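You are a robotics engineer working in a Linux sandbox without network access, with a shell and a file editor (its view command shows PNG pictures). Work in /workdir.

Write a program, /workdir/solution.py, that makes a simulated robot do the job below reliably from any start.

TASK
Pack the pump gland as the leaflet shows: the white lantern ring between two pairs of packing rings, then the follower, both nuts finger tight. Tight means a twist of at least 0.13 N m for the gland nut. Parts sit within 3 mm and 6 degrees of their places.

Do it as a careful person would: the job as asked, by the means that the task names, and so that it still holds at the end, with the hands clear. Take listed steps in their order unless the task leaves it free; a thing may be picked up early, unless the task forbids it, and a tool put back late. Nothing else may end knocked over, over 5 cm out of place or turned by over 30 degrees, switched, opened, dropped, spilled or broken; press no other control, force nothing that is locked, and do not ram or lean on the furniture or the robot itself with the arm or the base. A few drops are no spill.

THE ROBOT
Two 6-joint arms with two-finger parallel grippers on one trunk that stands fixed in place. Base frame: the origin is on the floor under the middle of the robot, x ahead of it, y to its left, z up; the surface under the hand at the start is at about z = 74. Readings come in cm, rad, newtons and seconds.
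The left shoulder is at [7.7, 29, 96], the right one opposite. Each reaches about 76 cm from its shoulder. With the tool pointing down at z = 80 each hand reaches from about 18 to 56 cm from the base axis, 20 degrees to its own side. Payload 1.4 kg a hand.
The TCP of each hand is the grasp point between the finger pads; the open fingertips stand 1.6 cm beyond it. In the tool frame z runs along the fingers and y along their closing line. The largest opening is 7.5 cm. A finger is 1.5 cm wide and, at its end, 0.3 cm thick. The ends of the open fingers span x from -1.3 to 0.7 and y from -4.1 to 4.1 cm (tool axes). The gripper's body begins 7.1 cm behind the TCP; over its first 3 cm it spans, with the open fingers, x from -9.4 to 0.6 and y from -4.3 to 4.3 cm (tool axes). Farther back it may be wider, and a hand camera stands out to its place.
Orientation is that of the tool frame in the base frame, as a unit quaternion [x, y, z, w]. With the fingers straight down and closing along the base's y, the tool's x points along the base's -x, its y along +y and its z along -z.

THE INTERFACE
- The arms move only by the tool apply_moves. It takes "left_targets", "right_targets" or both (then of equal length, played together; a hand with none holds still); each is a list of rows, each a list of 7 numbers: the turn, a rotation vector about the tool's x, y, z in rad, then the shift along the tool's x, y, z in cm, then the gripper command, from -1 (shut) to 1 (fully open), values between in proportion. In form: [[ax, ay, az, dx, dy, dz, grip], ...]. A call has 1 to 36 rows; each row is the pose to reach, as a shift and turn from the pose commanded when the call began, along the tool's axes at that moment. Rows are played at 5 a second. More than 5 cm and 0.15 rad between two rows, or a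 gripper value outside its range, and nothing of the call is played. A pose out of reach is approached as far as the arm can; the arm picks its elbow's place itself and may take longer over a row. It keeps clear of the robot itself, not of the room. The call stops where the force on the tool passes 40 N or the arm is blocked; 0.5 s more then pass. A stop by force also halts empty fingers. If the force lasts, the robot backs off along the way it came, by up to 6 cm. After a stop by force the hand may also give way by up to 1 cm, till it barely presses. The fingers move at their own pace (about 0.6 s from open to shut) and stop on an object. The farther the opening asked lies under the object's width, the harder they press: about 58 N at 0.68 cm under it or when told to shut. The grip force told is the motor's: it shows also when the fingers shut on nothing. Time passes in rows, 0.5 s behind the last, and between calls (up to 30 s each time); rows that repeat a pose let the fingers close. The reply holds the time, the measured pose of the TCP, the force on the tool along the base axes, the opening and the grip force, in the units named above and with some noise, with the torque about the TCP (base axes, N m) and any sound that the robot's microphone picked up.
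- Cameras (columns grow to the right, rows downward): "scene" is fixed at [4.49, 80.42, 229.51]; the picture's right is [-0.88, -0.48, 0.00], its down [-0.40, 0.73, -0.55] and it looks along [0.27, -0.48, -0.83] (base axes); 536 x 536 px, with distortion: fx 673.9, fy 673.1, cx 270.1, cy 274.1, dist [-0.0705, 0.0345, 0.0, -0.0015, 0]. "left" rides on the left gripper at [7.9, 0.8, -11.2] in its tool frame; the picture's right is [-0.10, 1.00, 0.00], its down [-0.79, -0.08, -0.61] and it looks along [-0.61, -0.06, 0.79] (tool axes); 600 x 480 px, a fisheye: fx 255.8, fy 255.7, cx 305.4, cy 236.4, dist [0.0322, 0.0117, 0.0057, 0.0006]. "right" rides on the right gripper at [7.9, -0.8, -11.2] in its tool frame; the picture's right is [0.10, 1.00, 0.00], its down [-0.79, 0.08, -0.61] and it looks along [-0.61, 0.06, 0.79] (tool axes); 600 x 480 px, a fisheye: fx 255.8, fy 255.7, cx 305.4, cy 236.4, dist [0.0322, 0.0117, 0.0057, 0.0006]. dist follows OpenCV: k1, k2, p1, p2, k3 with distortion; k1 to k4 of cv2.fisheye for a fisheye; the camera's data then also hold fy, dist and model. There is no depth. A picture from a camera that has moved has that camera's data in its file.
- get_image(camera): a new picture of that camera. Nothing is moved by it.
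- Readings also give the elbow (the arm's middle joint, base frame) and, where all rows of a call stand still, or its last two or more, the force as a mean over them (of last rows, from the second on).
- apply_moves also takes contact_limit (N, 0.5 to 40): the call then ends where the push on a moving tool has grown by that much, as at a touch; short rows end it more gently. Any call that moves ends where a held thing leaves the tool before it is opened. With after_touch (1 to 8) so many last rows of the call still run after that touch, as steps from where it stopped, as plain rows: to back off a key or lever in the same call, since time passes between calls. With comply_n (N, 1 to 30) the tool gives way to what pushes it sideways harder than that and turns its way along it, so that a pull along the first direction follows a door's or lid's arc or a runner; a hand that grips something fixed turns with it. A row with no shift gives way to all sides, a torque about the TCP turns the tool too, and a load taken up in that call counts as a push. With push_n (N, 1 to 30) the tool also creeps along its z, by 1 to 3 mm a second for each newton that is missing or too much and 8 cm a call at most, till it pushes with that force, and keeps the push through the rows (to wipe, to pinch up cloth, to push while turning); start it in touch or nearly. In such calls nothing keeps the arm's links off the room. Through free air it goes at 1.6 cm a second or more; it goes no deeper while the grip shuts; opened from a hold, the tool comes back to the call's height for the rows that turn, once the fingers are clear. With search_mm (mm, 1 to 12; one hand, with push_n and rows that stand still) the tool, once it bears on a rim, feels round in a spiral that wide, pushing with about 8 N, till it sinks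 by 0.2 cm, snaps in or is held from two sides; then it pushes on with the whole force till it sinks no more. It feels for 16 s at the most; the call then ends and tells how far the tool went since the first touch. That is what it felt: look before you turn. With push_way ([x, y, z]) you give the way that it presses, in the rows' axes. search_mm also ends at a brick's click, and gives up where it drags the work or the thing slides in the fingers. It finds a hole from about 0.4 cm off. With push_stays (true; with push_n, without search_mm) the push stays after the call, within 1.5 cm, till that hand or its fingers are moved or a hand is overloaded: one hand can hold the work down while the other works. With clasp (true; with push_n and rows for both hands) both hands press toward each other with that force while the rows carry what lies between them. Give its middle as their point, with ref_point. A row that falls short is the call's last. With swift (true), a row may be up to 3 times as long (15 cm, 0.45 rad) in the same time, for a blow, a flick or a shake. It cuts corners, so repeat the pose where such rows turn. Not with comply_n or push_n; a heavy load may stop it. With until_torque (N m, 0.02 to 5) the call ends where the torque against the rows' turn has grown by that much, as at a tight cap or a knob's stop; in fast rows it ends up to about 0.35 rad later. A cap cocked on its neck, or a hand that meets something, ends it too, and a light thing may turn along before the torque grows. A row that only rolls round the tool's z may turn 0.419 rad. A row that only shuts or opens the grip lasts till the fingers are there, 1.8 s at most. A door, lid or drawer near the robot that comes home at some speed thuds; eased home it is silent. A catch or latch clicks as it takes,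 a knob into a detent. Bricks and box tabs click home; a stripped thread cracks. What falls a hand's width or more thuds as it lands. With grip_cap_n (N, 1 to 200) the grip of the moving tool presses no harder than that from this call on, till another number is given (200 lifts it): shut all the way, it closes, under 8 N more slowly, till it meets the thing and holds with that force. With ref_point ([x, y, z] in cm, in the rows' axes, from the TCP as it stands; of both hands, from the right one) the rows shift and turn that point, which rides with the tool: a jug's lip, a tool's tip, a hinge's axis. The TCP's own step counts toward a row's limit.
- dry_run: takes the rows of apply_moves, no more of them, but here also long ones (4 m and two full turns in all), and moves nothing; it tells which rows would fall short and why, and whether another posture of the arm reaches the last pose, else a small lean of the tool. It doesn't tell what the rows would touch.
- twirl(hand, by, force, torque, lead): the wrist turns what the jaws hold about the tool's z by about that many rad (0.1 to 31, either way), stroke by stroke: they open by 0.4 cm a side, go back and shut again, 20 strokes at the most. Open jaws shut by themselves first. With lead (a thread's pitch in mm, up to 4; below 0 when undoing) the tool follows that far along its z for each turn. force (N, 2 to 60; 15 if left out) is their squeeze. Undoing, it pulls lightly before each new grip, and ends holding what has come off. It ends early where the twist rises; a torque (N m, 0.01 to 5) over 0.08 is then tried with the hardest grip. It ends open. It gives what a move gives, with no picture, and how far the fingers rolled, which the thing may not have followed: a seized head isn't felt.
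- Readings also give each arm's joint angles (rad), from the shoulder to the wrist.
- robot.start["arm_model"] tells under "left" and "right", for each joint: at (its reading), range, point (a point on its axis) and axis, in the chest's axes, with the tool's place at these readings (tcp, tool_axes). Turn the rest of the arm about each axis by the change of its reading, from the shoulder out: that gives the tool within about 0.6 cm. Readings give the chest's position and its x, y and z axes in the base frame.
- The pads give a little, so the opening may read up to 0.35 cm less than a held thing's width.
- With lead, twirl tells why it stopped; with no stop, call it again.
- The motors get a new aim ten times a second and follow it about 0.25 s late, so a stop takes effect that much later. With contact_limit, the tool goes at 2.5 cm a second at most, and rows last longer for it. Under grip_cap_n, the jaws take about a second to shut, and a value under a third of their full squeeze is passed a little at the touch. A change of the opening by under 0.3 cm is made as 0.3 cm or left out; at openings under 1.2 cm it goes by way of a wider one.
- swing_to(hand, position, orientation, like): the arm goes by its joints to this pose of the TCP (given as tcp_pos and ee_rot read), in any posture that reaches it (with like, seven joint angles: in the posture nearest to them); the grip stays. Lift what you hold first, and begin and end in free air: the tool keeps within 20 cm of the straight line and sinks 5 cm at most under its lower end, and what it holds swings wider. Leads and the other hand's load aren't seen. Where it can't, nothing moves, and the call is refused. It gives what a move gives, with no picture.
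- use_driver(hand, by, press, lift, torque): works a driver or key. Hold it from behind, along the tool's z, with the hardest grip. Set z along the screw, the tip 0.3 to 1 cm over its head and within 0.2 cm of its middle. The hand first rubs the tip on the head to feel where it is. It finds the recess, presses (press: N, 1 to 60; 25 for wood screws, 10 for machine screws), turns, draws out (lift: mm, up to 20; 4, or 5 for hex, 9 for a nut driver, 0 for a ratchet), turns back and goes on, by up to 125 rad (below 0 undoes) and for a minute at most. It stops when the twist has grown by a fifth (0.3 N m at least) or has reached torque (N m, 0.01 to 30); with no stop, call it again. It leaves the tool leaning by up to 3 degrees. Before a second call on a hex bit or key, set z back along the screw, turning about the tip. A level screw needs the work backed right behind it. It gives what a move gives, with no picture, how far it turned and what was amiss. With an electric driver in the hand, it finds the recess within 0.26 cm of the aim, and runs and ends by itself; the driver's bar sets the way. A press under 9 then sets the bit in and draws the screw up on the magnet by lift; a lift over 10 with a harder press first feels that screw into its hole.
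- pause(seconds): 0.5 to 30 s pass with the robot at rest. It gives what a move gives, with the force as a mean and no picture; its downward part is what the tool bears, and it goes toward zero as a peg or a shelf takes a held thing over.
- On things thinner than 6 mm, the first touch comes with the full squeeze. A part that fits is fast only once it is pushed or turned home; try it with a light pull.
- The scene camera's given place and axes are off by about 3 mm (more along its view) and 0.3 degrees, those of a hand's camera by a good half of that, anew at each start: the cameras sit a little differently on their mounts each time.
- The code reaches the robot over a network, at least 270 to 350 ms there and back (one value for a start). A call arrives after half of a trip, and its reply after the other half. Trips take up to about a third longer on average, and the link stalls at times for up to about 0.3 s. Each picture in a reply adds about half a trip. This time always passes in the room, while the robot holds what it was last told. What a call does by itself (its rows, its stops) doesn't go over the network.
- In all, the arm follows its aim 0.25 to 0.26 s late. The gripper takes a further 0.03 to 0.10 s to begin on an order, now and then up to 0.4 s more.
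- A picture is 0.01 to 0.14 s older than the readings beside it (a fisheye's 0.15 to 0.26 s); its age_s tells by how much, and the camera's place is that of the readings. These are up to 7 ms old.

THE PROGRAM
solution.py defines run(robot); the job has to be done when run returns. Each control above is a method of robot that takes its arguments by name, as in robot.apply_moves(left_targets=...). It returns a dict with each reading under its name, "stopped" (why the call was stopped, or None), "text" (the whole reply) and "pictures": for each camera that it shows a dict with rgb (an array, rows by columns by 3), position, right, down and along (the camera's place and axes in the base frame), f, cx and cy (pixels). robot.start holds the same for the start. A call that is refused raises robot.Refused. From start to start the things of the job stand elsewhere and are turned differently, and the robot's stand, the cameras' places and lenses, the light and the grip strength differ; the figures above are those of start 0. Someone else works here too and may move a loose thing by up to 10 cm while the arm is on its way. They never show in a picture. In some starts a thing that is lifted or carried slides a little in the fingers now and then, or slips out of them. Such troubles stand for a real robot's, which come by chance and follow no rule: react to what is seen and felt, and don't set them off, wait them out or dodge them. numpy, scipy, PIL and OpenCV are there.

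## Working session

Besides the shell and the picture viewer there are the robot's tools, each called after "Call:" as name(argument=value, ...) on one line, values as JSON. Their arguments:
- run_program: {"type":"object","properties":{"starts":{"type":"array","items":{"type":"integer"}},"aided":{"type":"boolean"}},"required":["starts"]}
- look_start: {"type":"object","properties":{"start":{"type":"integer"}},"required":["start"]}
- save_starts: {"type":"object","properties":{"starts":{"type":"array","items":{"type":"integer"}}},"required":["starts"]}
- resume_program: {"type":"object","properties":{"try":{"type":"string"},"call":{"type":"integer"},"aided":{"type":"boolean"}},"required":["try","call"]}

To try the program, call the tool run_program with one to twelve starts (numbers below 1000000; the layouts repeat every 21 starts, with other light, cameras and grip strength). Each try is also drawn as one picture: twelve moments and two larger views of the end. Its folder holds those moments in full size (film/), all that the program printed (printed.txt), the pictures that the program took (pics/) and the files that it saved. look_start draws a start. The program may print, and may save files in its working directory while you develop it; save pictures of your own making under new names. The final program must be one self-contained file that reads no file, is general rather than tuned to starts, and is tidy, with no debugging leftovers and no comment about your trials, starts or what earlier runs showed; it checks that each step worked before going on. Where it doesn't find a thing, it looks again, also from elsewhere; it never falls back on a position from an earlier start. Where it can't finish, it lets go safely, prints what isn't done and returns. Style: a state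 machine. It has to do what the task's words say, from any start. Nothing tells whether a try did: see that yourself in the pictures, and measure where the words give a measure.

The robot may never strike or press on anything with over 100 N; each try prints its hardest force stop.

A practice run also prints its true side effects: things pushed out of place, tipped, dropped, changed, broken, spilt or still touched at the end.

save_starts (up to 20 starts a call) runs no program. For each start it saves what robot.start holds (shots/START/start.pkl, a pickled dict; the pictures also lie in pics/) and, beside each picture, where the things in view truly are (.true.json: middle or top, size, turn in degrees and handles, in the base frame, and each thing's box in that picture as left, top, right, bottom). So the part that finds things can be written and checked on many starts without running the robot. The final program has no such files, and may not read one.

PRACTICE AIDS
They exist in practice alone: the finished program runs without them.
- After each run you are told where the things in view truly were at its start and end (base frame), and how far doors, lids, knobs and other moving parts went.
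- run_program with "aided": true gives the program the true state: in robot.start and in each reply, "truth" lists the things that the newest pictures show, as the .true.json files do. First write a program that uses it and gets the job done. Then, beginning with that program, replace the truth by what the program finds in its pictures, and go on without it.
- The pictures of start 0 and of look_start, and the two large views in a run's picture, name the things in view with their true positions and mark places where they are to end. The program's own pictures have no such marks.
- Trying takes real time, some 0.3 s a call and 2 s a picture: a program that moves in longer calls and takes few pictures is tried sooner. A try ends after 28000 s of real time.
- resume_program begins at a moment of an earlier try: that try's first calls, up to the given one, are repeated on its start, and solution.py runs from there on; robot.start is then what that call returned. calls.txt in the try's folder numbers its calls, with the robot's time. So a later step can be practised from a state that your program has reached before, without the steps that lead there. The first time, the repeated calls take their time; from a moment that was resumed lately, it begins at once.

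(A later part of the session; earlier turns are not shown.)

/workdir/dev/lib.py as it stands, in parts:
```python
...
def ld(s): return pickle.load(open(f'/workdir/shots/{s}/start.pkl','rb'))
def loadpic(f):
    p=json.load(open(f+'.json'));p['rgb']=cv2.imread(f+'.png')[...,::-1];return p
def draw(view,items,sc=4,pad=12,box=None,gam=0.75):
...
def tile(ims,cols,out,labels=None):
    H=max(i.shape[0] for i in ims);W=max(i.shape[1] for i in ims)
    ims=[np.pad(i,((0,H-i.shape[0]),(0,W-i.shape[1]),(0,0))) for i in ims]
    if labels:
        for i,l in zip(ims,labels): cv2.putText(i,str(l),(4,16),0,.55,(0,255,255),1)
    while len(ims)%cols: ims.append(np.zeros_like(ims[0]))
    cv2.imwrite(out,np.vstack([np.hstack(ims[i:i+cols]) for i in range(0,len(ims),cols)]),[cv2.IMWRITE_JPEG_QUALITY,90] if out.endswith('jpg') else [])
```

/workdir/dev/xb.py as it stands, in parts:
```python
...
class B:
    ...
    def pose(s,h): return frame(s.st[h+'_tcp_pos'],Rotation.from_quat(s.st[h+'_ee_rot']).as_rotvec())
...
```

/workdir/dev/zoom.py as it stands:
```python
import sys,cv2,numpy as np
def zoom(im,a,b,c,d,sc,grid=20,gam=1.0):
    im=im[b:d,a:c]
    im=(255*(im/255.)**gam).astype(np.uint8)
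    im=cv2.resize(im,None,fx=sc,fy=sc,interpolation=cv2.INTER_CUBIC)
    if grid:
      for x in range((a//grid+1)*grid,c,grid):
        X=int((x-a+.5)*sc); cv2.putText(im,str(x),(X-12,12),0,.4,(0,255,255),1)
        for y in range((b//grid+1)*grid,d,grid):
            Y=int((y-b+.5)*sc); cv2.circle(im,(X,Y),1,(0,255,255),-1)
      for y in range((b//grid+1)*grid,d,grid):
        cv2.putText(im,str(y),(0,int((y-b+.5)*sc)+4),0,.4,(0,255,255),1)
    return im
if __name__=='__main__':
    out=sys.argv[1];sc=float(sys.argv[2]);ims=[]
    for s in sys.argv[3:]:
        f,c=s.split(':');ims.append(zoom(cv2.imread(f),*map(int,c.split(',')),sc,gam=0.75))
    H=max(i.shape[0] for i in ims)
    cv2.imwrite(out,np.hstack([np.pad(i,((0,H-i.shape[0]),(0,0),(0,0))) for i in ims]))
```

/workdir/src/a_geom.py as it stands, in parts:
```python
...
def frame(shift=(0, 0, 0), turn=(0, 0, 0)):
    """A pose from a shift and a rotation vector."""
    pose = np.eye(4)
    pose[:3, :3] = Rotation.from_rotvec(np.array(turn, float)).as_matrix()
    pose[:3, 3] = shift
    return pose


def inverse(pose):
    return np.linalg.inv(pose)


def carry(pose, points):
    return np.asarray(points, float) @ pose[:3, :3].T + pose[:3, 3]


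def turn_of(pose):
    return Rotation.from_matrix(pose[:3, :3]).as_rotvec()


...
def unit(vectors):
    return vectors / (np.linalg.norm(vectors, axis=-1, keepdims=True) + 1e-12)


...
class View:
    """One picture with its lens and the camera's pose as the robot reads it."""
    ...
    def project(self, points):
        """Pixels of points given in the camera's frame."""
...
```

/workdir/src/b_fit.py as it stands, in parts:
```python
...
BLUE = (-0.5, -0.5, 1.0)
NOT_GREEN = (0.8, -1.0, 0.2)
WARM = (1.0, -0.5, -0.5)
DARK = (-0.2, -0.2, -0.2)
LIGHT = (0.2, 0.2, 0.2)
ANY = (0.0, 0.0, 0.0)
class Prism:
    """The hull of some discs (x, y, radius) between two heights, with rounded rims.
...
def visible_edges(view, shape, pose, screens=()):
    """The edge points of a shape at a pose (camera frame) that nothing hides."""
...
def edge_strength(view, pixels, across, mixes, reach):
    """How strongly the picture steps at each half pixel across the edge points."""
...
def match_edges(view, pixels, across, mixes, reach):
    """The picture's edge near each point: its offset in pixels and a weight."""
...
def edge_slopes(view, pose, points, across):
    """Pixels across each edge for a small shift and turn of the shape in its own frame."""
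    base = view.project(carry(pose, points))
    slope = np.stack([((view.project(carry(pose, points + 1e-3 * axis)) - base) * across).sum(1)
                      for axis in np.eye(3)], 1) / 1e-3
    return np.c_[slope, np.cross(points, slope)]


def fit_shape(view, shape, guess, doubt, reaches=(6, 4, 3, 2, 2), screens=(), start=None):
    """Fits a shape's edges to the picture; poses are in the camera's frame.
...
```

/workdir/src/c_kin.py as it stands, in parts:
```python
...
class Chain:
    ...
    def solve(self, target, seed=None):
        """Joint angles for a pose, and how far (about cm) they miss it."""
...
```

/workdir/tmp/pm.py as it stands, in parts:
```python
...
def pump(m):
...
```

```bash
cd /workdir; cat runs/005*/printed.txt
```

```text
arrive     t   6.2 err mm [-9.2  1.5  2.3] lag [-12.  28. -39.  -1.  -9. -16.] F [-6.7, -2.4, -1.6] None
pause      t   8.1 err mm [-8.7  1.5  2.4] lag [-11.  29. -42.   3.  -6. -13.] F [-6.5, -1.5, -0.4] [-6.34, -2.56, -1.05]
pause      t  12.0 err mm [-8.1  1.2  2.5] lag [-10.  27. -37.   0.  -6. -12.] F [-6.3, -2.0, 0.3] [-6.11, -2.44, -1.01]
pause      t  20.9 err mm [-7.4  0.8  2.6] lag [ -9.  27. -37.   2.  -6. -11.] F [-5.7, -2.0, -0.6] [-5.18, -2.34, -0.64]
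up         t  22.6 err mm [0.9 4.5 9.5] lag [ -8.  45. -55.  50.  -6.  -9.] F [-10.8, -5.3, -2.9] None
down3      t  24.1 err mm [-5.5  1.4 -1.2] lag [ -8.  -5.   9. -25.  -6.  -9.] F [5.8, 3.7, 2.5] None
up         t  25.8 err mm [ 1.9  4.7 11. ] lag [ -7.  41. -43.  45.  -7. -10.] F [-11.7, -5.3, -3.5] None
down3      t  27.4 err mm [-3.1  2.2 -1.9] lag [ -8. -14.  23. -25.  -7. -10.] F [7.7, 4.3, 2.7] None
up         t  29.1 err mm [ 4.6  5.7 15.3] lag [-7. 27. -3. 29. -8. -9.] F [-10.7, -5.1, -2.9] None
down3      t  30.6 err mm [ -8.9  -1.2 -17.3] lag [ -8. -31.  -0. -27.  -9. -10.] F [9.5, 5.6, 0.2] None
up         t  32.5 err mm [-0.4  2.6 -2. ] lag [ -6.  19. -46.  36.  -5.  -9.] F [-8.8, -4.4, -3.5] None
down3      t  33.9 err mm [ -5.5   0.3 -11. ] lag [ -7. -29.  19. -30.  -7.  -8.] F [9.2, 5.1, 1.8] None
up         t  35.6 err mm [4.8 5.  9.8] lag [-5. 17. -4. 30. -6. -6.] F [-8.0, -3.7, -3.5] None
down10     t  38.5 err mm [ -4.8   0.3 -11.4] lag [ -6. -30.  18. -26.  -7.  -7.] F [8.9, 4.7, 1.5] None
up         t  40.2 err mm [3.6 4.2 7.9] lag [ -6.  19. -13.  30.  -8.  -7.] F [-9.6, -4.8, -3.4] None
down10     t  43.1 err mm [-3.4  0.5 -9.2] lag [ -5. -29.  24. -27.  -6.  -7.] F [8.4, 4.6, 1.8] None
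up         t  44.7 err mm [ 1.4  2.8 -4. ] lag [ -5.  16. -50.  47.  -8.  -7.] F [-7.0, -3.0, -3.7] None
down10     t  47.6 err mm [ -4.9  -0.4 -14. ] lag [ -5. -30.   8. -18.  -6.  -7.] F [9.9, 4.8, 0.5] None
up         t  49.3 err mm [2.4 3.  1.5] lag [ -4.  21. -39.  42.  -6.  -6.] F [-6.9, -3.6, -3.4] None
down10     t  52.1 err mm [ -3.3   0.4 -10.4] lag [ -5. -25.  12. -16.  -7.  -6.] F [8.9, 4.8, 2.0] None
up         t  53.8 err mm [4.1 3.7 7.4] lag [ -4.  18. -14.  32.  -8.  -7.] F [-9.3, -3.4, -3.5] None
down30     t  60.7 err mm [ -4.   -0.6 -14.2] lag [ -4. -28.   2. -11.  -7.  -7.] F [9.2, 6.5, 1.3] None
up         t  62.4 err mm [ 1.9  1.7 -3.1] lag [ -2.  21. -56.  50.  -6.  -5.] F [-8.4, -4.4, -3.3] None
down30     t  69.3 err mm [ -4.   -1.  -14.4] lag [ -3. -26.  -1.  -9.  -7.  -7.] F [10.0, 5.6, 1.9] None
up         t  71.0 err mm [3.7 2.4 3.5] lag [ -2.  28. -47.  51.  -6.  -6.] F [-6.9, -3.9, -2.3] None
down30     t  77.9 err mm [ -3.   -0.6 -11.4] lag [ -3. -24.   6. -11.  -6.  -6.] F [9.9, 5.1, 2.4] None
up         t  79.6 err mm [3.8 2.2 5.9] lag [ -2.  22. -27.  36.  -6.  -5.] F [-8.3, -3.0, -3.1] None
down30     t  86.5 err mm [ -2.6  -1.  -10.6] lag [ -2. -22.   4. -10.  -6.  -5.] F [9.0, 5.0, 1.4] None
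d          t  91.1 err mm [-3.4 -1.3 -9.6] lag [ -2. -18.   2. -13.  -6.  -6.] F [10.4, 5.5, 2.5] None
step1      t  92.2 err mm [ -3.8  -0.9 -11.9] lag [ -3. -19.  -6.  -7.  -5.  -5.] F [10.2, 5.8, 2.2] None
step1      t  93.2 err mm [ -4.3  -1.4 -13.1] lag [ -3. -21.  -6.  -9.  -6.  -4.] F [10.0, 5.7, 2.5] None
step1      t  94.3 err mm [ -3.8  -1.3 -11.5] lag [ -2. -21.   1. -13.  -5.  -4.] F [8.3, 4.3, 0.9] None
step1      t  95.4 err mm [-2.6 -1.1 -9.9] lag [ -2. -21.   6. -12.  -6.  -5.] F [8.2, 5.2, 1.0] None
step1      t  96.5 err mm [-2.2 -0.6 -9.5] lag [ -3. -25.  15. -17.  -7.  -5.] F [9.9, 5.5, 2.0] None
step1      t  97.5 err mm [-1.1 -0.7 -7.8] lag [ -1. -25.  21. -19.  -5.  -4.] F [8.0, 5.1, 1.8] None
step1      t  98.6 err mm [ -3.1  -1.6 -12.1] lag [ -2. -26.   8. -15.  -7.  -5.] F [8.4, 5.8, 2.0] None
step5      t 100.6 err mm [ -1.7  -1.2 -10.4] lag [ -1. -29.  19. -19.  -5.  -4.] F [7.4, 4.5, 1.9] None
step5      t 102.5 err mm [-1.2 -0.7 -8.7] lag [ -1. -28.  22. -19.  -5.  -4.] F [7.7, 5.1, 1.9] None
step5      t 104.4 err mm [ -3.1  -1.  -12. ] lag [ -3. -29.  13. -18.  -7.  -6.] F [5.7, 2.8, 1.3] None
step5      t 106.3 err mm [ -2.8  -1.4 -12.2] lag [ -1. -25.   5. -11.  -5.  -5.] F [9.7, 5.3, 1.6] None
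step5      t 108.2 err mm [ -2.7  -1.2 -13.1] lag [ -2. -26.   4.  -9.  -5.  -5.] F [9.6, 5.9, 2.5] None
step5      t 110.1 err mm [ -2.4  -1.5 -11.8] lag [ -1. -28.  11. -15.  -5.  -4.] F [4.4, 2.9, -0.2] None
step5      t 112.0 err mm [ -1.8  -0.9 -10.1] lag [ -2. -27.  16. -16.  -6.  -4.] F [8.6, 4.9, 1.5] None
deg4       t 120.1 err mm [-0.7 -1.  -7.2] lag [  1. -15.   3.  -4.  -1.   1.] F [7.1, 4.3, 2.6] None
deg4       t 128.2 err mm [ -0.9  -1.2 -11.4] lag [  2. -22.   1.  -3.   1.  -1.] F [5.2, 2.8, 1.1] None
deg4       t 136.3 err mm [-0.4 -0.7  1.9] lag [ 1.  2.  4. -6.  1.  0.] F [-4.3, -2.7, -1.8] None
deg4       t 144.6 err mm [0.8 1.  3.4] lag [-1.  2.  7. -1. -0. -1.] F [3.1, 2.1, 1.8] None
deg6       t 152.7 err mm [-2.  -1.4 -8.9] lag [  0. -18.   4. -10.  -2.   0.] F [-6.1, -2.9, -2.6] None
deg6       t 160.8 err mm [-1.4 -1.7 -5.6] lag [  2. -12.   3.  -9.   2.   4.] F [0.7, -0.5, -0.3] None
deg6       t 168.8 err mm [ 0.1 -0.6 -3.1] lag [ 1. -8.  5. -4.  1.  2.] F [-0.9, 0.2, -1.7] None
deg6       t 176.9 err mm [-0.4 -0.3 -5.9] lag [  1. -14.   4.  -4.   3.   3.] F [-1.5, -0.7, -1.6] None
deg2       t 185.0 err mm [0.9 1.8 3.4] lag [-2.  2.  7.  1. -2. -4.] F [-1.5, 0.1, 0.5] None
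deg2       t 193.1 err mm [1.3 0.8 7.6] lag [-1. 18. -9. 11. -1. -2.] F [-10.9, -6.2, -3.2] None
deg2       t 201.2 err mm [ 0.6  0.  -6.9] lag [ -0. -20.  12.  -4.  -3.   1.] F [-3.2, -0.6, -2.1] None
deg2       t 209.3 err mm [ 1.5 -0.8 -2.4] lag [ 1. -8.  5.  1. -2.  3.] F [-5.7, -2.6, -1.2] None
Traceback (most recent call last):
  File "solution.py", line 195, in run
    b.play(h,[C.forward(q0+A*(1-k/35)*np.cos(2*np.pi*k/per)*min(1,(k+1)/2))[0] for k in range(36)]);rep('deg%d'%per)
    ~~~~~~^^^^^^^^^^^^^^^^^^^^^^^^^^^^^^^^^^^^^^^^^^^^^^^^^^^^^^^^^^^^^^^^^^^^^^^^^^^^^^^^^^^^^^^^^
  File "solution.py", line 158, in play
    rep=s.r.apply_moves(**{h+'_targets':rows},**kw);s.st=rep;s.cmd[h]=poses[-1]
Refused: row 3 steps farther than a row can; nothing moved
```

```bash
cd /workdir; cat > dev/refine.py <<'E'
from lib import *
from scipy.spatial import cKDTree
def refine(build,M,free,obs,iters=6,doubt=(1,1,1,.1,.1,.1),reaches=(4,4,3,3,2,2,2,2)):
    """obs: list of [view,pose,screens]"""
    M=dict(M)
    for it in range(iters):
        reach=reaches[min(it,len(reaches)-1)]
        S=build(M);Sp=[build({**M,k:M[k]+0.01}) for k in free]
        n=len(free);H=np.eye(n)*4;g=np.zeros(n);res=[]
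        for o in obs:
            v=o[0];sc=o[2] if len(o)>2 else ();db=o[3] if len(o)>3 else doubt
            o[1],q=fit_shape(v,S,o[1],db,(reach,2),sc)
            pts,px,ac,mx=visible_edges(v,S,o[1],sc);off,w=match_edges(v,px,ac,mx,reach)
            w=w/(1+(off/(0.3*reach))**2);Jp=edge_slopes(v,o[1],pts,ac);Jm=[]
            for s2 in Sp:
                p2,px2,ac2,_=visible_edges(v,s2,o[1],sc)
                d,i=cKDTree(np.c_[p2,ac2]).query(np.c_[pts,ac])
                m=ac+ac2[i];m/=np.linalg.norm(m,axis=1,keepdims=True)+1e-9
                j=((px2[i]-px)*m).sum(1)/0.01
                j[np.abs(j)>60]=0
                Jm.append(j)
            Jm=np.array(Jm).T
            A=Jp.T@(w[:,None]*Jp)+np.diag(1/np.square(db));Bm=Jp.T@(w[:,None]*Jm)
            H+=Jm.T@(w[:,None]*Jm)-Bm.T@np.linalg.solve(A,Bm);g+=Jm.T@(w*off)-Bm.T@np.linalg.solve(A,Jp.T@(w*off))
            res.append(q)
        d=np.linalg.solve(H,g)
        for k,x in zip(free,d): M[k]=round(M[k]+float(x),3)
    print('q',np.round(res,2));print(M);print('sd',dict(zip(free,np.round(0.4*np.sqrt(np.diag(np.linalg.inv(H))),3).tolist())))
    return M
E
cat > tmp/pm2.py <<'E'
import sys;sys.path[:0]=['/workdir/dev','/workdir/tmp']
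from refine import *
from pm import pump,M
M.update(dr=5.7,px=6.85,py=8.35)
obs=[];names=[]
for n in ['003_start6/pics/'+x for x in('005_right','009_right','012_right','016_right','024_right','020_right','028_right','031_right','034_right','046_left','050_left')]+['004_start6/pics/'+x for x in('013_right','035_right','064_left','086_left')]:
    v=View(loadpic('runs/'+n));g=inverse(v.pose)@frame((54,-9.81,74))
    T,q=fit_shape(v,pump(M),g,[1,1,1,.06,.06,.06],(16,12,8,6,4,3,2,2));obs.append([v,T]);names.append(n)
M=refine(pump,M,'px py pz dr dz fr er fz bore sr hz tr tz ey'.split(),obs,8)
for n,(v,T) in zip(names,obs):
    W=frame((54,-9.81,74));E=W@inverse(T)@inverse(v.pose);tcp=carry(v.pose,(0,0,13.7));print(n,np.degrees(turn_of(E)),carry(E,tcp)-tcp)
tile([draw(o[0],[(pump(M),o[1])],4) for o in(obs[1],obs[4],obs[8],obs[10])],2,'tmp/m.jpg')
E
python3 tmp/pm2.py
```

```text
q [0.89 0.85 0.8  0.85 0.87 0.81 0.84 0.85 0.85 0.83 0.89 0.83 0.86 0.85 0.88]
{'px': 6.911, 'py': 8.427, 'pz': 0.601, 'dr': 5.766, 'dz': 2.013, 'br': 3.2, 'fr': 3.507, 'er': 1.322, 'sy': 4.8, 'f0': 7.2, 'fz': 7.97, 'bore': 2.265, 'sr': 1.254, 'hz': 11.367, 'tr': 0.479, 'tz': 10.897, 'ey': 4.771}
sd {'px': 0.006, 'py': 0.007, 'pz': 0.03, 'dr': 0.004, 'dz': 0.028, 'fr': 0.003, 'er': 0.006, 'fz': 0.028, 'bore': 0.002, 'sr': 0.001, 'hz': 0.029, 'tr': 0.001, 'tz': 0.029, 'ey': 0.009}
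003_start6/pics/005_right [-1.21  0.17  1.29] [-0.09  0.36 -0.23]
003_start6/pics/009_right [-1.39  0.14  1.01] [-0.15  0.37 -0.31]
003_start6/pics/012_right [-1.69  0.16  0.72] [-0.19  0.24 -0.42]
003_start6/pics/016_right [-1.53  0.2   0.82] [-0.07  0.1  -0.35]
003_start6/pics/024_right [-1.65 -0.04  0.65] [-0.11  0.15 -0.38]
003_start6/pics/020_right [-1.67  0.07  0.82] [-0.2   0.28 -0.59]
003_start6/pics/028_right [-1.49  0.06  0.83] [-0.17  0.31 -0.3 ]
003_start6/pics/031_right [-1.17  0.09  1.29] [-0.04  0.37 -0.35]
003_start6/pics/034_right [-1.28  0.32  0.72] [-0.16  0.4  -0.28]
003_start6/pics/046_left [ 0.25  0.98 -0.68] [ 0.3   0.37 -0.63]
003_start6/pics/050_left [ 0.53  0.96 -0.93] [ 0.41  0.58 -0.84]
004_start6/pics/013_right [-1.52  0.07  0.7 ] [-0.04  0.03 -0.37]
004_start6/pics/035_right [-1.87  0.2   0.62] [-0.27  0.29 -0.6 ]
004_start6/pics/064_left [ 0.5   0.99 -0.8 ] [ 0.45  0.59 -0.76]
004_start6/pics/086_left [ 0.7   0.99 -0.95] [ 0.15  0.3  -0.93]
```

View /workdir/tmp/m.jpg

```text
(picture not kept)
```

```bash
cd /workdir; cat > tmp/pm3.py <<'E'
import sys;sys.path[:0]=['/workdir/dev','/workdir/tmp']
from refine import *
def ns(m): return type('m',(),m)
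def ring(m):
    g=ns(m);return [Prism([(0,0,g.R)],0,g.h,DARK,None,[(0,0,g.r)],DARK,rounding=g.ro,step=0.2)]
def lant(m):
    g=ns(m);return [Prism([(0,0,g.R)],0,g.h,LIGHT,None,[(0,0,g.r)],None,rounding=g.ro,step=0.2),Prism([(0,0,g.R-.05)],g.h-.2,g.h,None,LIGHT,[(0,0,g.r)],LIGHT,rounding=0.05,step=0.2)]
def foll(m):
    g=ns(m);return [Prism([(0,0,g.sp)],0,g.z0,WARM,rounding=0.1,step=0.25),
      Prism([(0,0,g.R),(g.e,0,g.er),(-g.e,0,g.er)],g.z0,2.6,WARM,WARM,[(0,0,g.r),(4.8,0,g.hr),(-4.8,0,g.hr)],WARM,rounding=0.08,step=0.25)]
def nut(m):
    g=ns(m);a=np.arange(6)*np.pi/3;k=(g.af/2-.05)/np.cos(np.pi/6)
    return [Prism(np.c_[k*np.cos(a),k*np.sin(a),0*a+.05],0,g.h,WARM,ANY,[(0,0,g.r)],WARM,rounding=g.ro,step=0.1)]
def seek(v,S,g,span=24):
    pts,px,ac,mx=visible_edges(v,S,g);best=None
    for dx in range(-span,span+1,2):
        for dy in range(-span,span+1,2):
            s=np.sqrt(edge_strength(v,px+(dx,dy),ac,mx,1)[1].max(1)).mean()
            if best is None or s>best[0]: best=(s,dx,dy)
    d=np.linalg.norm(g[:3,3]);return frame(turn=np.array([-best[2],best[1],0])/256)@g
ims=[]
for f,M,free,L in[(ring,dict(R=2.2,h=1.0,r=1.35,ro=.3),'h r ro',[(n+'_left',(47.7,7.3),0) for n in('105','107','110')]+[(n+'_left',(54.3,11.1),0) for n in('105','107')]),
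  (lant,dict(R=2.2,h=1.4,r=1.35,ro=.1),'h r',[(n+'_left',(64.9,16.8),0) for n in('113','116','118')]),
  (foll,dict(sp=2.15,z0=1.6,R=2.6,e=4.8,er=1.1,r=1.35,hr=.58),'sp z0 R e er r hr',[(n+'_right',(65.8,-26.2),-80) for n in('122','124','127')]),
  (nut,dict(af=1.7,h=1.0,r=.5,ro=.1),'h r ro',[(n+'_right',(46,-33.7),-71) for n in('131','133','135')]+[(n+'_right',(50.9,-34.4),-101) for n in('139','141','143')])]:
    obs=[]
    for n,c,yaw in L:
        v=View(loadpic('runs/004_start6/pics/'+n));W=frame((*c,74),(0,0,np.radians(yaw)));g=inverse(v.pose)@W
        g=seek(v,f(M),g,14);T,q=fit_shape(v,f(M),g,[1,1,1,.03,.03,.05],(4,3,2,2));obs.append([v,T,(),[1,1,1,.01,.01,.05]])
    M=refine(f,M,free.split(),obs,6)
    for (n,c,yaw),o in zip(L,obs):
        P=o[0].pose@o[1];print(n,P[:3,3]-(*c,74),np.degrees(turn_of(P)))
    ims+=[draw(o[0],[(f(M),o[1])],{ring:6,lant:6,foll:3,nut:10}[f],6) for o in (obs[0],obs[2],obs[-2])]
tile(ims,3,'tmp/m.jpg')
E
python3 tmp/pm3.py
```

```text
q [0.79 0.77 0.79 1.   0.99]
{'R': 2.2, 'h': 0.992, 'r': 1.313, 'ro': 0.234}
sd {'h': 0.041, 'r': 0.01, 'ro': 0.038}
105_left [-0.07 -0.24 -0.07] [-0.35 -0.96 -0.42]
107_left [-0.07 -0.12 -0.07] [-0.39 -0.86 -0.35]
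110_left [-0.02 -0.53  0.09] [ 0.34 -1.86 -1.6 ]
105_left [-0.08 -0.21  0.13] [ 0.29 -0.53 -0.31]
107_left [-0.05 -0.1   0.07] [-0.05 -0.66 -0.37]
q [0.85 0.87 0.83]
{'R': 2.2, 'h': 1.111, 'r': 1.235, 'ro': 0.1}
sd {'h': 0.007, 'r': 0.003}
113_left [-0.36  0.03  0.5 ] [-0.44 -1.12 -0.04]
116_left [-0.29  0.13  0.37] [-0.29 -1.52  0.05]
118_left [-0.32 -0.47  0.42] [ 0.38 -2.14 -1.89]
q [0.94 0.94 0.92]
{'sp': 2.087, 'z0': 1.746, 'R': 2.658, 'e': 4.683, 'er': 1.3, 'r': 1.272, 'hr': 0.504}
sd {'sp': 0.008, 'z0': 0.005, 'R': 0.008, 'e': 0.012, 'er': 0.008, 'r': 0.004, 'hr': 0.005}
122_right [0.29 0.24 0.01] [  1.04   0.25 -81.09]
124_right [ 0.24  0.08 -0.03] [  1.28   0.27 -80.79]
127_right [ 0.18 -0.2   0.06] [  1.43   0.06 -81.23]
q [1.   0.99 0.93 0.95 0.94 0.94]
{'af': 1.7, 'h': 0.892, 'r': 0.519, 'ro': -0.018}
sd {'h': 0.009, 'r': 0.005, 'ro': 0.011}
131_right [ 0.57 -0.16 -0.49] [  1.04  -2.01 -71.79]
133_right [ 0.44 -0.03 -0.43] [  0.58  -2.3  -72.37]
135_right [ 0.36 -0.   -0.13] [  1.49   1.33 -72.12]
139_right [ 0.67  0.04 -0.78] [   1.87   -0.85 -102.26]
141_right [ 0.5  -0.11 -0.45] [   1.14   -1.06 -100.65]
143_right [ 0.37 -0.2  -0.02] [   0.36   -3.12 -100.51]
```

View /workdir/tmp/m.jpg

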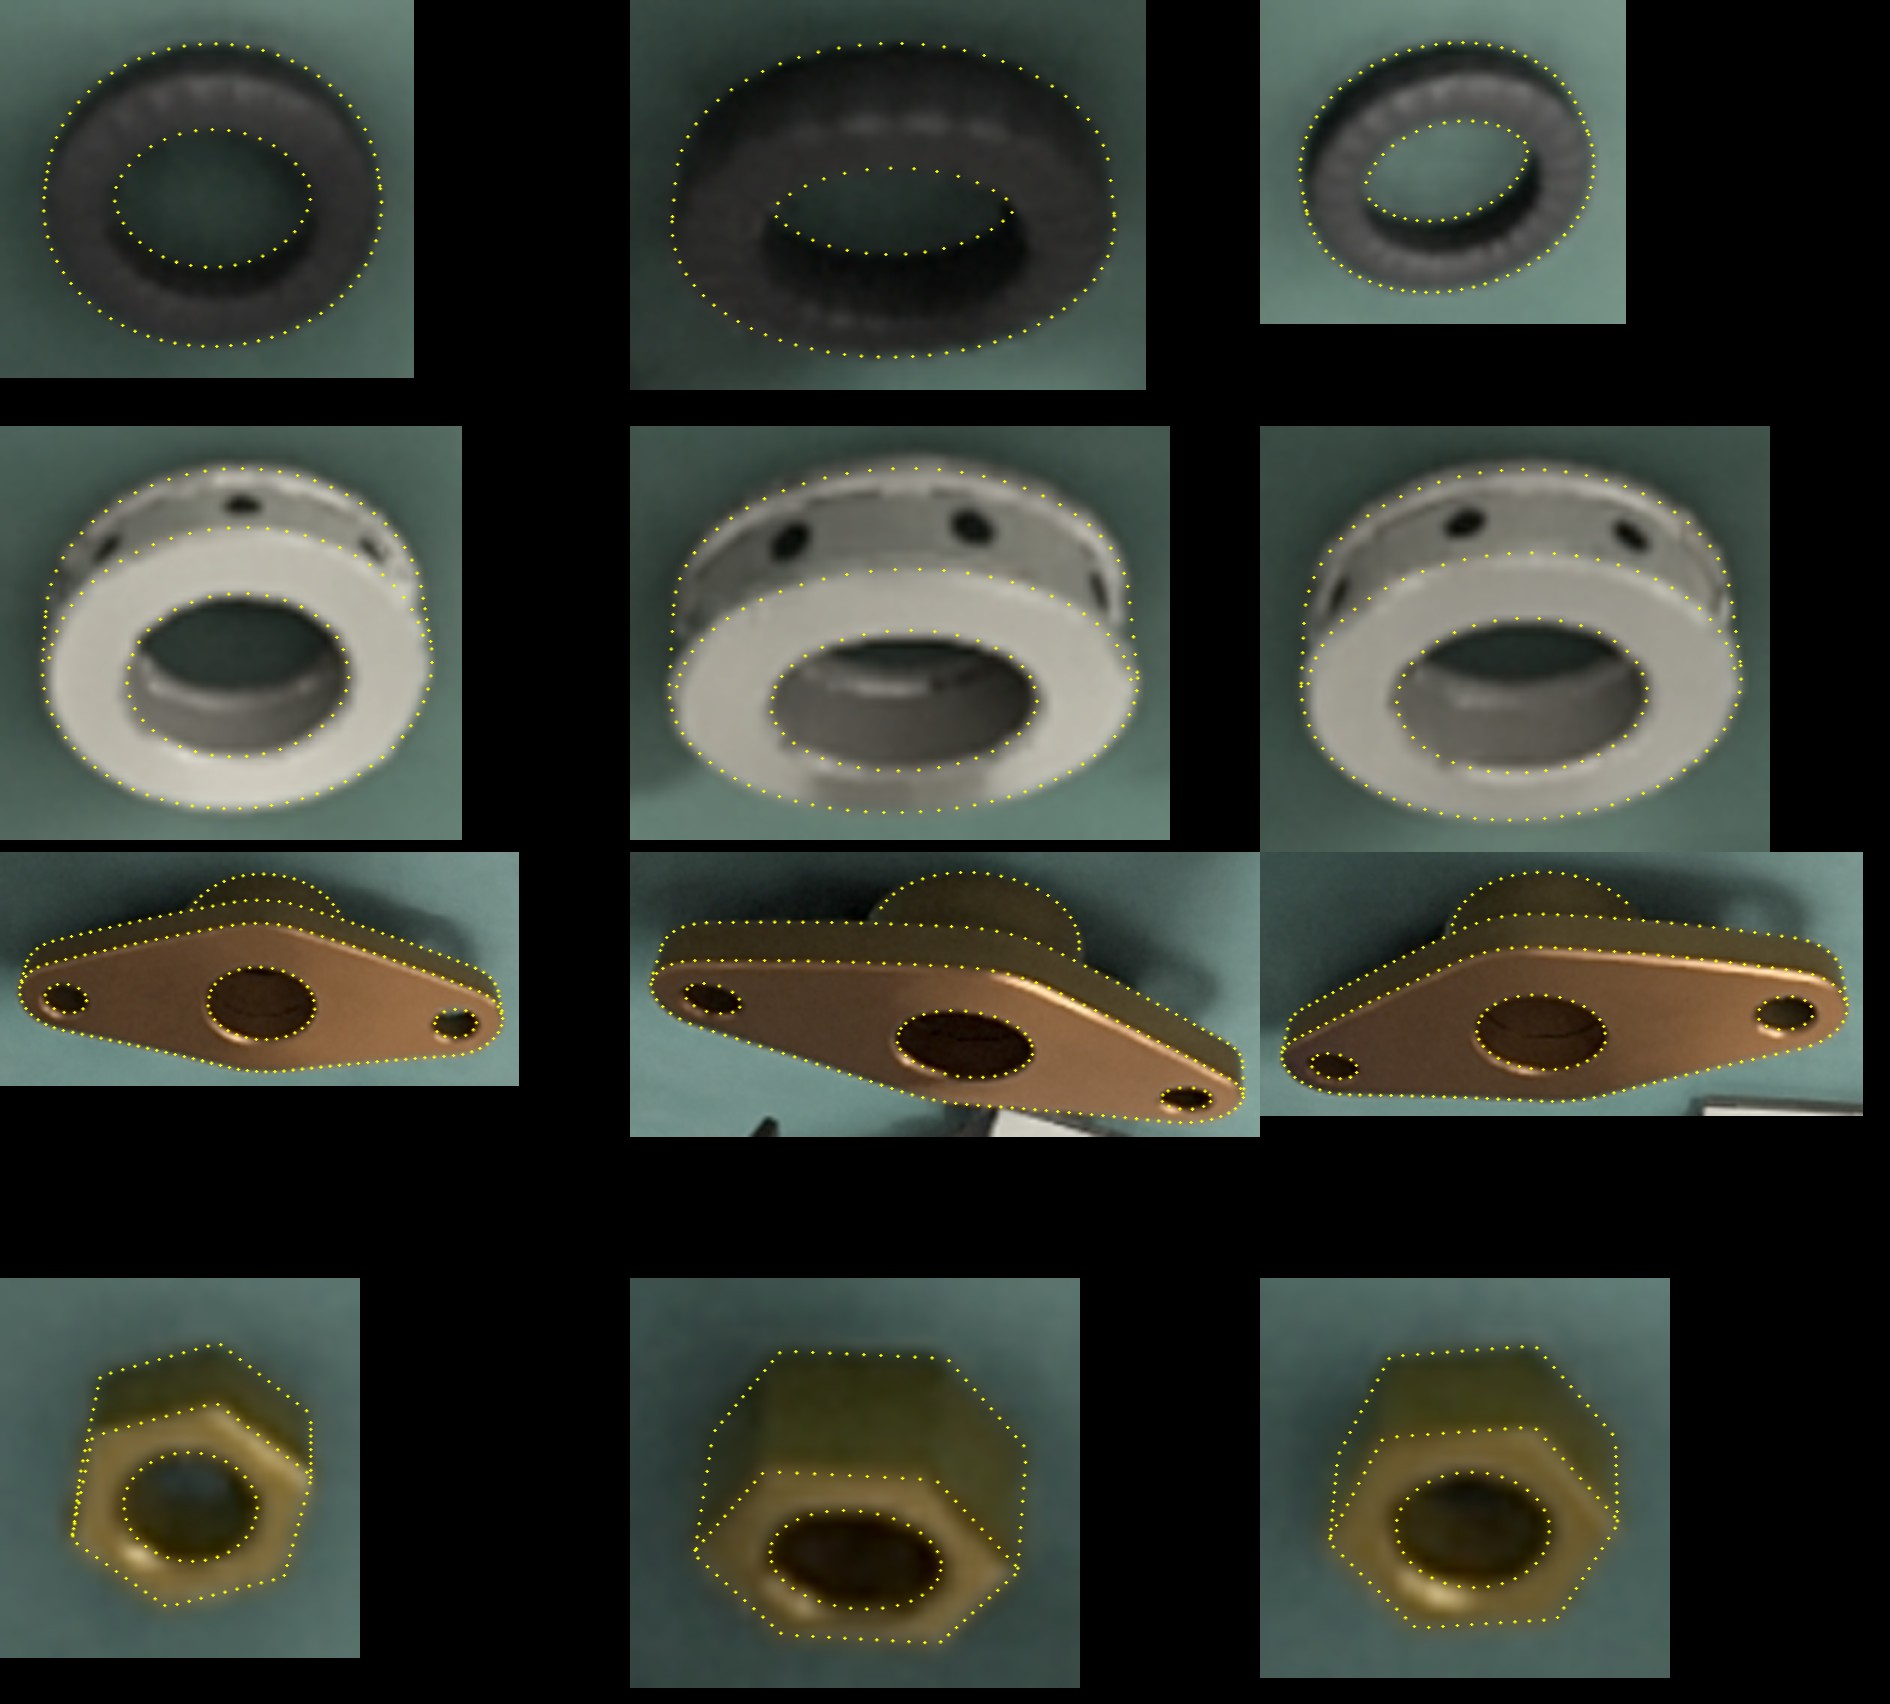

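```bash
cd /workdir; cat > tmp/fg.py <<'E'
import sys;sys.path[:0]=['/workdir/dev','/workdir/tmp']
from lib import *
from zoom import zoom
log=pickle.load(open('runs/004_start6/log.pkl','rb'))
L=[e for e in log if e['tag']=='fing']
def tp(r,h): return frame(r[h+'_tcp_pos'],Rotation.from_quat(r[h+'_ee_rot']).as_rotvec())
ims=[]
def mark(v,T,pts,box,sc):
    im=zoom(v.rgb[...,::-1].astype(np.uint8),*box,sc,10,0.6)
    for u in v.project(carry(T,pts)): cv2.circle(im,tuple(((u-box[:2]+.5)*sc).astype(int)),2,(0,0,255),-1)
    return im
for e in L[:7]:
    r=e['rep'];h=e['h']
    if h=='scene': continue
    v=View(r['pictures'][h]);T=inverse(v.pose)@tp(r,'right');w=r['right_gripper_width']/2
    pts=[(x,s*w,z) for s in(-1,1) for x,z in[(.7,1.6),(.7,.6),(.7,-.4),(.7,-1.4),(-.4,1.6)]]
    if h=='right': ims.append(mark(v,T,pts,(220,180,390,260),5))
    elif w<1:
        pts=[(x,0,z) for x in range(-8,2) for z in range(-7,3)];ims.append(mark(v,T,pts,(270,230,400,320),6.5))
tile(ims,2,'tmp/m.jpg')
E
python3 tmp/fg.py
```

```text
(no output)
```

View /workdir/tmp/m.jpg

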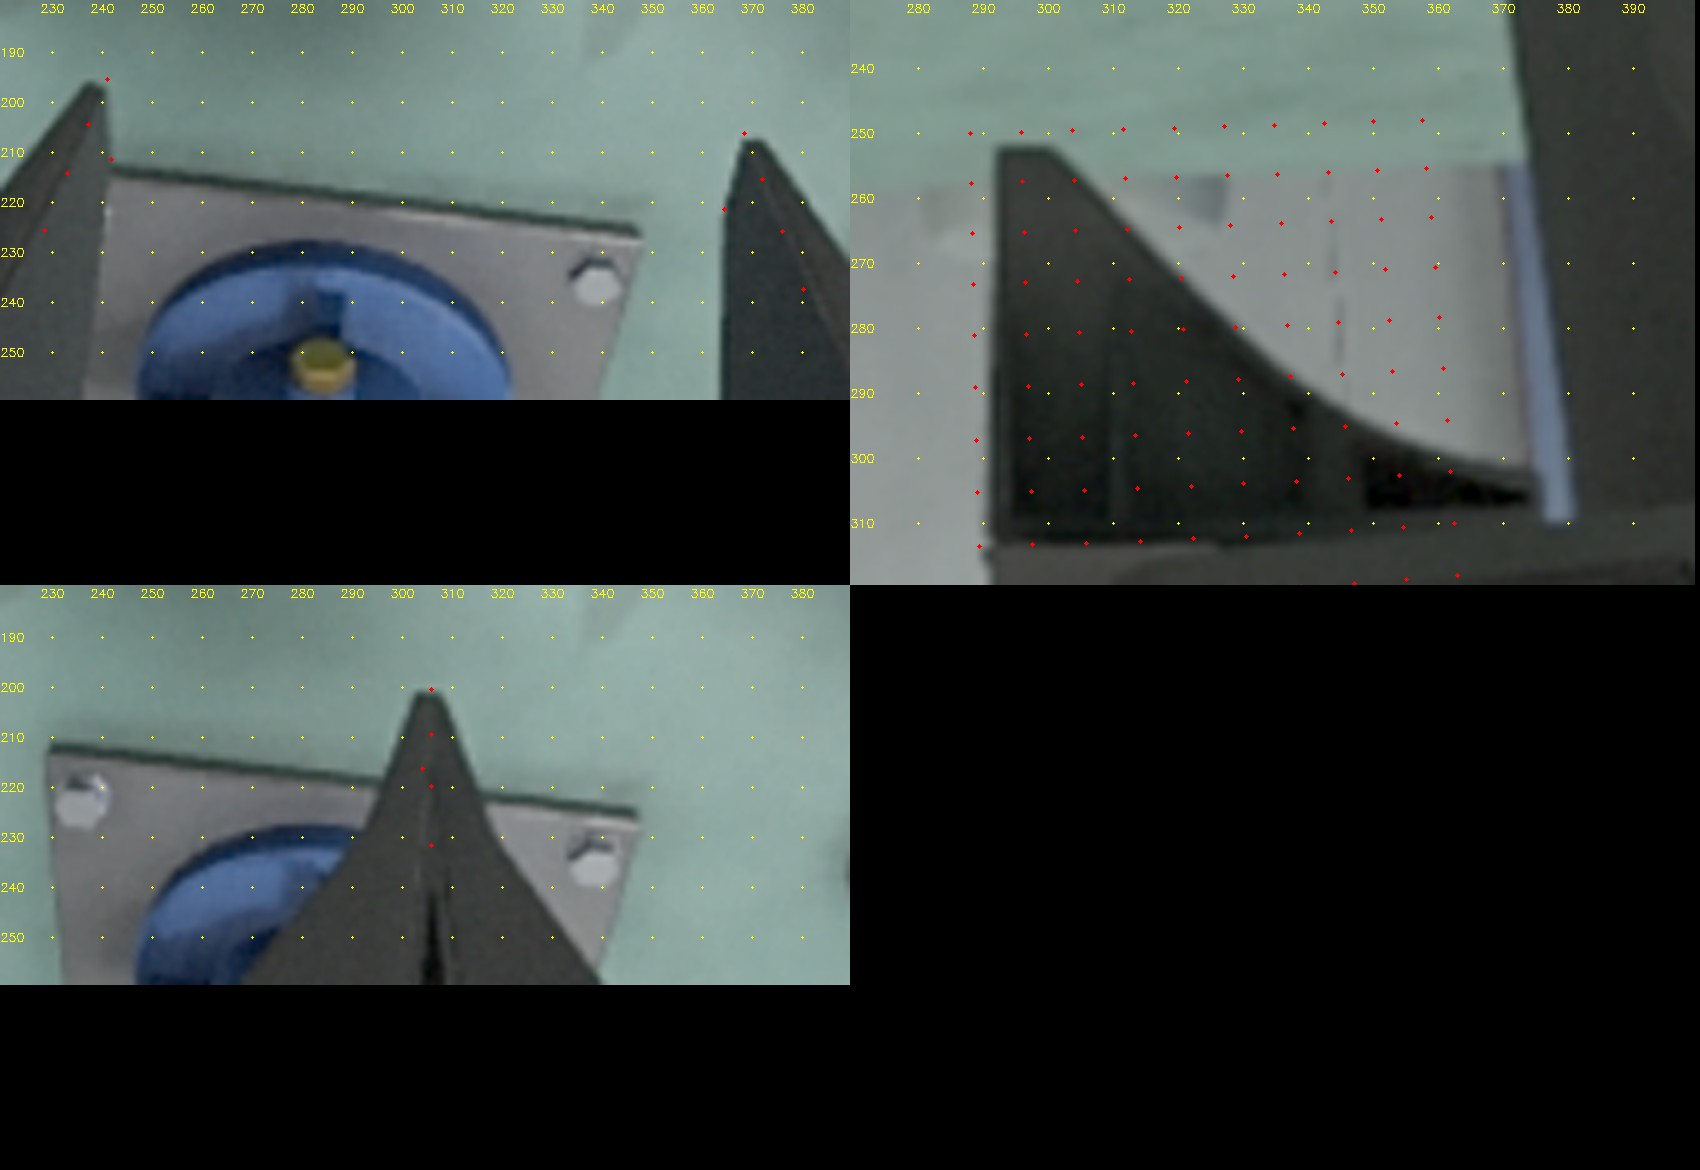

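```bash
cd /workdir; cat >> src/b_fit.py <<'E'


def search_shape(view, shape, guess, span, screens=()):
    """The guess, moved across the picture by up to span pixels to where the edges fit best."""
    _, pixels, across, mixes = visible_edges(view, shape, guess, screens)
    if len(pixels) < 8:
        return guess
    offsets, strength = edge_strength(view, pixels, across, mixes, int(1.5 * span) + 1)
    strength = cv2.blur(np.sqrt(np.minimum(strength, 30)), (5, 1))
    moves = np.mgrid[-span:span + 1, -span:span + 1].reshape(2, -1).T
    moves = moves[np.linalg.norm(moves, axis=1) <= span]
    columns = np.rint(2 * (moves @ across.T - offsets[0])).astype(int)
    move = moves[strength[np.arange(len(pixels)), columns].mean(1).argmax()]
    middle = guess[:3, 3]
    slopes = (view.project(middle + 1e-3 * np.eye(3)) - view.project(middle)).T / 1e-3
    shift = np.linalg.pinv(slopes) @ move
    return frame(turn=np.cross(middle, shift) / (middle @ middle)) @ guess


class Wire:
    """Fixed edges, each a polyline with the direction that points out of the body."""

    def __init__(self, lines, mix, step):
        self.found = []
        for corners, out in lines:
            corners = np.array(corners, float)
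            for a, b in zip(corners, corners[1:]):
                count = max(2, int(np.linalg.norm(b - a) / step))
                share = (np.arange(count)[:, None] + 0.5) / count
                self.found.append((a + share * (b - a), np.tile(unit(b - a), (count, 1)),
                                   np.tile(out, (count, 1)), mix))

    def edges(self, eye):
        return self.found

    def hides(self, points, eye, margin):
        return np.zeros(len(points), bool)
E
cat > src/b_models.py <<'E'


# ------------------------------------------------------- the things of the job
# Each shape has its origin in the middle of its foot; lengths are in cm.

STUD_Y, STUD_TOP, SHAFT_TOP, FLANGE_TOP = 4.8, 11.1, 11.57, 8.17

PUMP = [
    Prism([(x, y, 0) for x in (-6.91, 6.91) for y in (-8.43, 8.43)], 0, 0.8, NOT_GREEN, foot=False, step=0.8),
    Prism([(0, 0, 5.77)], 0.8, 2.21, BLUE, rounding=0.1, step=0.5),
    Prism([(0, 0, 3.2)], 2.21, 7.1),
    Prism([(-5, 0, 0.8), (-3, 0, 0.8)], 2.21, 5.7),
    Prism([(0, 0, 3.51), (0, 4.77, 1.32), (0, -4.77, 1.32)], 7.1, FLANGE_TOP, BLUE, BLUE,
          [(0, 0, 2.265)], BLUE, rounding=0.08, foot=False),
    Prism([(0, 0, 1.254)], 6.2, SHAFT_TOP, ANY, rounding=0.2, foot=False, step=0.2),
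    Prism([(0, STUD_Y, 0.48)], FLANGE_TOP, STUD_TOP, ANY, rounding=0.12, step=0.2),
    Prism([(0, -STUD_Y, 0.48)], FLANGE_TOP, STUD_TOP, ANY, rounding=0.12, step=0.2),
]
PACKING = [Prism([(0, 0, 2.2)], 0, 1.0, DARK, None, [(0, 0, 1.31)], DARK, rounding=0.23, step=0.2)]
LANTERN = [
    Prism([(0, 0, 2.23)], 0.1, 1.4, LIGHT, rounding=0.1, step=0.2),
    Prism([(0, 0, 2.18)], 1.2, 1.4, None, LIGHT, [(0, 0, 1.26)], LIGHT, rounding=0.05, step=0.2),
]
FOLLOWER = [
    Prism([(0, 0, 2.09)], 0, 1.75, WARM, rounding=0.1, step=0.25),
    Prism([(0, 0, 2.66), (0, 4.68, 1.3), (0, -4.68, 1.3)], 1.75, 2.6, WARM, WARM,
          [(0, 0, 1.27), (0, STUD_Y, 0.5), (0, -STUD_Y, 0.5)], WARM, rounding=0.08, step=0.25),
]
NUT = [Prism([(0.9 * np.cos(a), 0.9 * np.sin(a), 0.05) for a in np.arange(6) * np.pi / 3], 0.05, 0.95,
             WARM, ANY, [(0, 0, 0.51)], WARM, step=0.1)]

# A finger's cross-sections: z, least x, thickness. Its edge toward the camera is straight.
FINGER_X = 0.6
FINGER = [(1.6, -0.55, 0.15), (-1.0, -3.0, 0.6), (-3.4, -6.0, 1.7), (-4.6, -9.4, 2.0), (-6.5, -9.4, 2.4)]


def fingertips(opening):
    """The fingertips' outline as the hand's own camera sees it, in the tool's frame."""
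    lines = []
    for side in (-1, 1):
        inner = side * opening / 2
        tip, end = (FINGER_X, inner, 1.6), (FINGER_X, inner + side * 0.15, 1.6)
        lines += [([end, (FINGER_X, inner + side * 0.45, 0.0)], (0, side, 0)),
                  ([tip, end], (0, 0, 1)),
                  ([tip, (-0.55, inner, 1.6), (-1.5, inner, 0.6)], (0, -side, 0))]
    return [Wire(lines, DARK, 0.06)]


def hand_blocks(opening):
    """The corners of convex blocks that make up the fingers and the gripper's body."""
    blocks = [[(x, y, z) for x in (FINGER_X, -9.4) for y in (-4.6, 0, 4.6) for z in (-6.3, -10)]]
    for side in (-1, 1):
        for pair in zip(FINGER, FINGER[1:]):
            blocks.append([(x, side * (opening / 2 + y), z) for z, back, thick in pair
                           for x in (FINGER_X, back) for y in (0, thick)])
    return [np.array(block) for block in blocks]
E
cat > tmp/a.py <<'E'
import sys;sys.path[:0]=['/workdir/dev','/workdir/tmp']
from lib import *
ims=[];A={'left':[],'right':[]}
for s in range(20):
    st=ld(s)
    for h in A:
        v=View(st['pictures'][h]);P=frame(st[h+'_tcp_pos'],Rotation.from_quat(st[h+'_ee_rot']).as_rotvec())
        g=inverse(v.pose)@P;S=fingertips(7.5)
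        T,q=fit_shape(v,S,g,[.2,.2,.2,.003,.003,.003],(5,4,3,2,2),start=search_shape(v,S,g,8))
        d=(inverse(g)@T)[:3,3];A[h].append(np.r_[d,q,inverse(T)[:3,3]])
        if s<3: ims.append(draw(v,[(S,T)],5))
for h in A: print(h);print(np.array(A[h]));print(np.mean(A[h],0),np.std(A[h],0))
tile(ims,2,'tmp/m.jpg')
E
python3 tmp/a.py
```

```text
left
[[  0.25   0.08   0.11   0.94   7.68   0.61 -11.36]
 [ -0.01  -0.13   0.12   0.89   7.87   0.93 -11.34]
 [  0.21   0.07   0.08   0.94   7.66   0.65 -11.34]
 [  0.07  -0.02   0.05   0.91   7.77   0.81 -11.32]
 [  0.31  -0.15  -0.23   0.9    7.66   0.84 -11.02]
 [ -0.15  -0.21   0.24   0.95   8.01   0.89 -11.52]
 [  0.51   0.    -0.16   0.94   7.42   0.84 -11.08]
 [ -0.06   0.04   0.3    0.89   7.86   0.66 -11.52]
 [  0.12  -0.2   -0.14   0.94   7.85   1.08 -11.11]
 [  0.4   -0.17  -0.2    0.94   7.54   1.   -11.06]
 [  0.33   0.1    0.02   0.94   7.59   0.63 -11.3 ]
 [  0.03   0.06  -0.11   0.93   7.76   0.68 -11.11]
 [  0.03  -0.2    0.08   0.93   7.92   0.85 -11.35]
 [  0.21  -0.1    0.1    0.94   7.7    0.77 -11.36]
 [  0.08   0.04   0.04   0.94   7.81   0.62 -11.29]
 [  0.4    0.28  -0.26   0.92   7.62   0.53 -10.99]
 [  0.06  -0.16   0.02   0.93   7.9    1.01 -11.26]
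 [  0.3    0.15  -0.26   0.92   7.55   0.7  -10.98]
 [ -0.04  -0.09   0.13   0.94   7.9    0.97 -11.38]
 [  0.47  -0.02  -0.69   0.93   7.36   0.76 -10.55]]
[  0.18  -0.03  -0.04   0.93   7.72   0.79 -11.21] [0.18 0.13 0.22 0.02 0.17 0.15 0.22]
right
[[  0.24  -0.03  -0.18   0.94   7.66  -0.83 -11.03]
 [  0.23   0.12  -0.05   0.94   7.64  -0.83 -11.16]
 [ -0.03  -0.24   0.07   0.93   7.91  -0.61 -11.3 ]
 [  0.26   0.    -0.19   0.92   7.57  -0.73 -11.01]
 [  0.16  -0.03   0.06   0.89   7.76  -0.82 -11.23]
 [  0.21  -0.1   -0.2    0.91   7.65  -0.71 -10.99]
 [  0.17  -0.03   0.07   0.92   7.81  -0.68 -11.26]
 [ -0.06   0.03   0.17   0.94   7.87  -0.8  -11.31]
 [  0.21   0.06   0.12   0.94   7.79  -0.84 -11.34]
 [  0.33  -0.03  -0.06   0.95   7.63  -0.7  -11.15]
 [ -0.01  -0.22   0.31   0.94   7.93  -0.62 -11.5 ]
 [  0.11  -0.07  -0.2    0.93   7.72  -0.73 -10.96]
 [  0.26  -0.14  -0.31   0.93   7.62  -0.7  -10.91]
 [  0.12  -0.3   -0.02   0.94   7.8   -0.62 -11.17]
 [  0.16  -0.18  -0.1    0.95   7.68  -0.69 -11.06]
 [  0.17  -0.06   0.19   0.89   7.84  -0.73 -11.37]
 [  0.19   0.1    0.08   0.94   7.77  -0.85 -11.27]
 [  0.11   0.07  -0.03   0.91   7.72  -0.72 -11.17]
 [  0.16  -0.15  -0.1    0.94   7.75  -0.52 -11.09]
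 [  0.05  -0.06  -0.19   0.91   7.76  -0.71 -11.02]]
[  0.15  -0.06  -0.03   0.93   7.74  -0.72 -11.16] [0.1  0.11 0.16 0.02 0.1  0.09 0.15]
```

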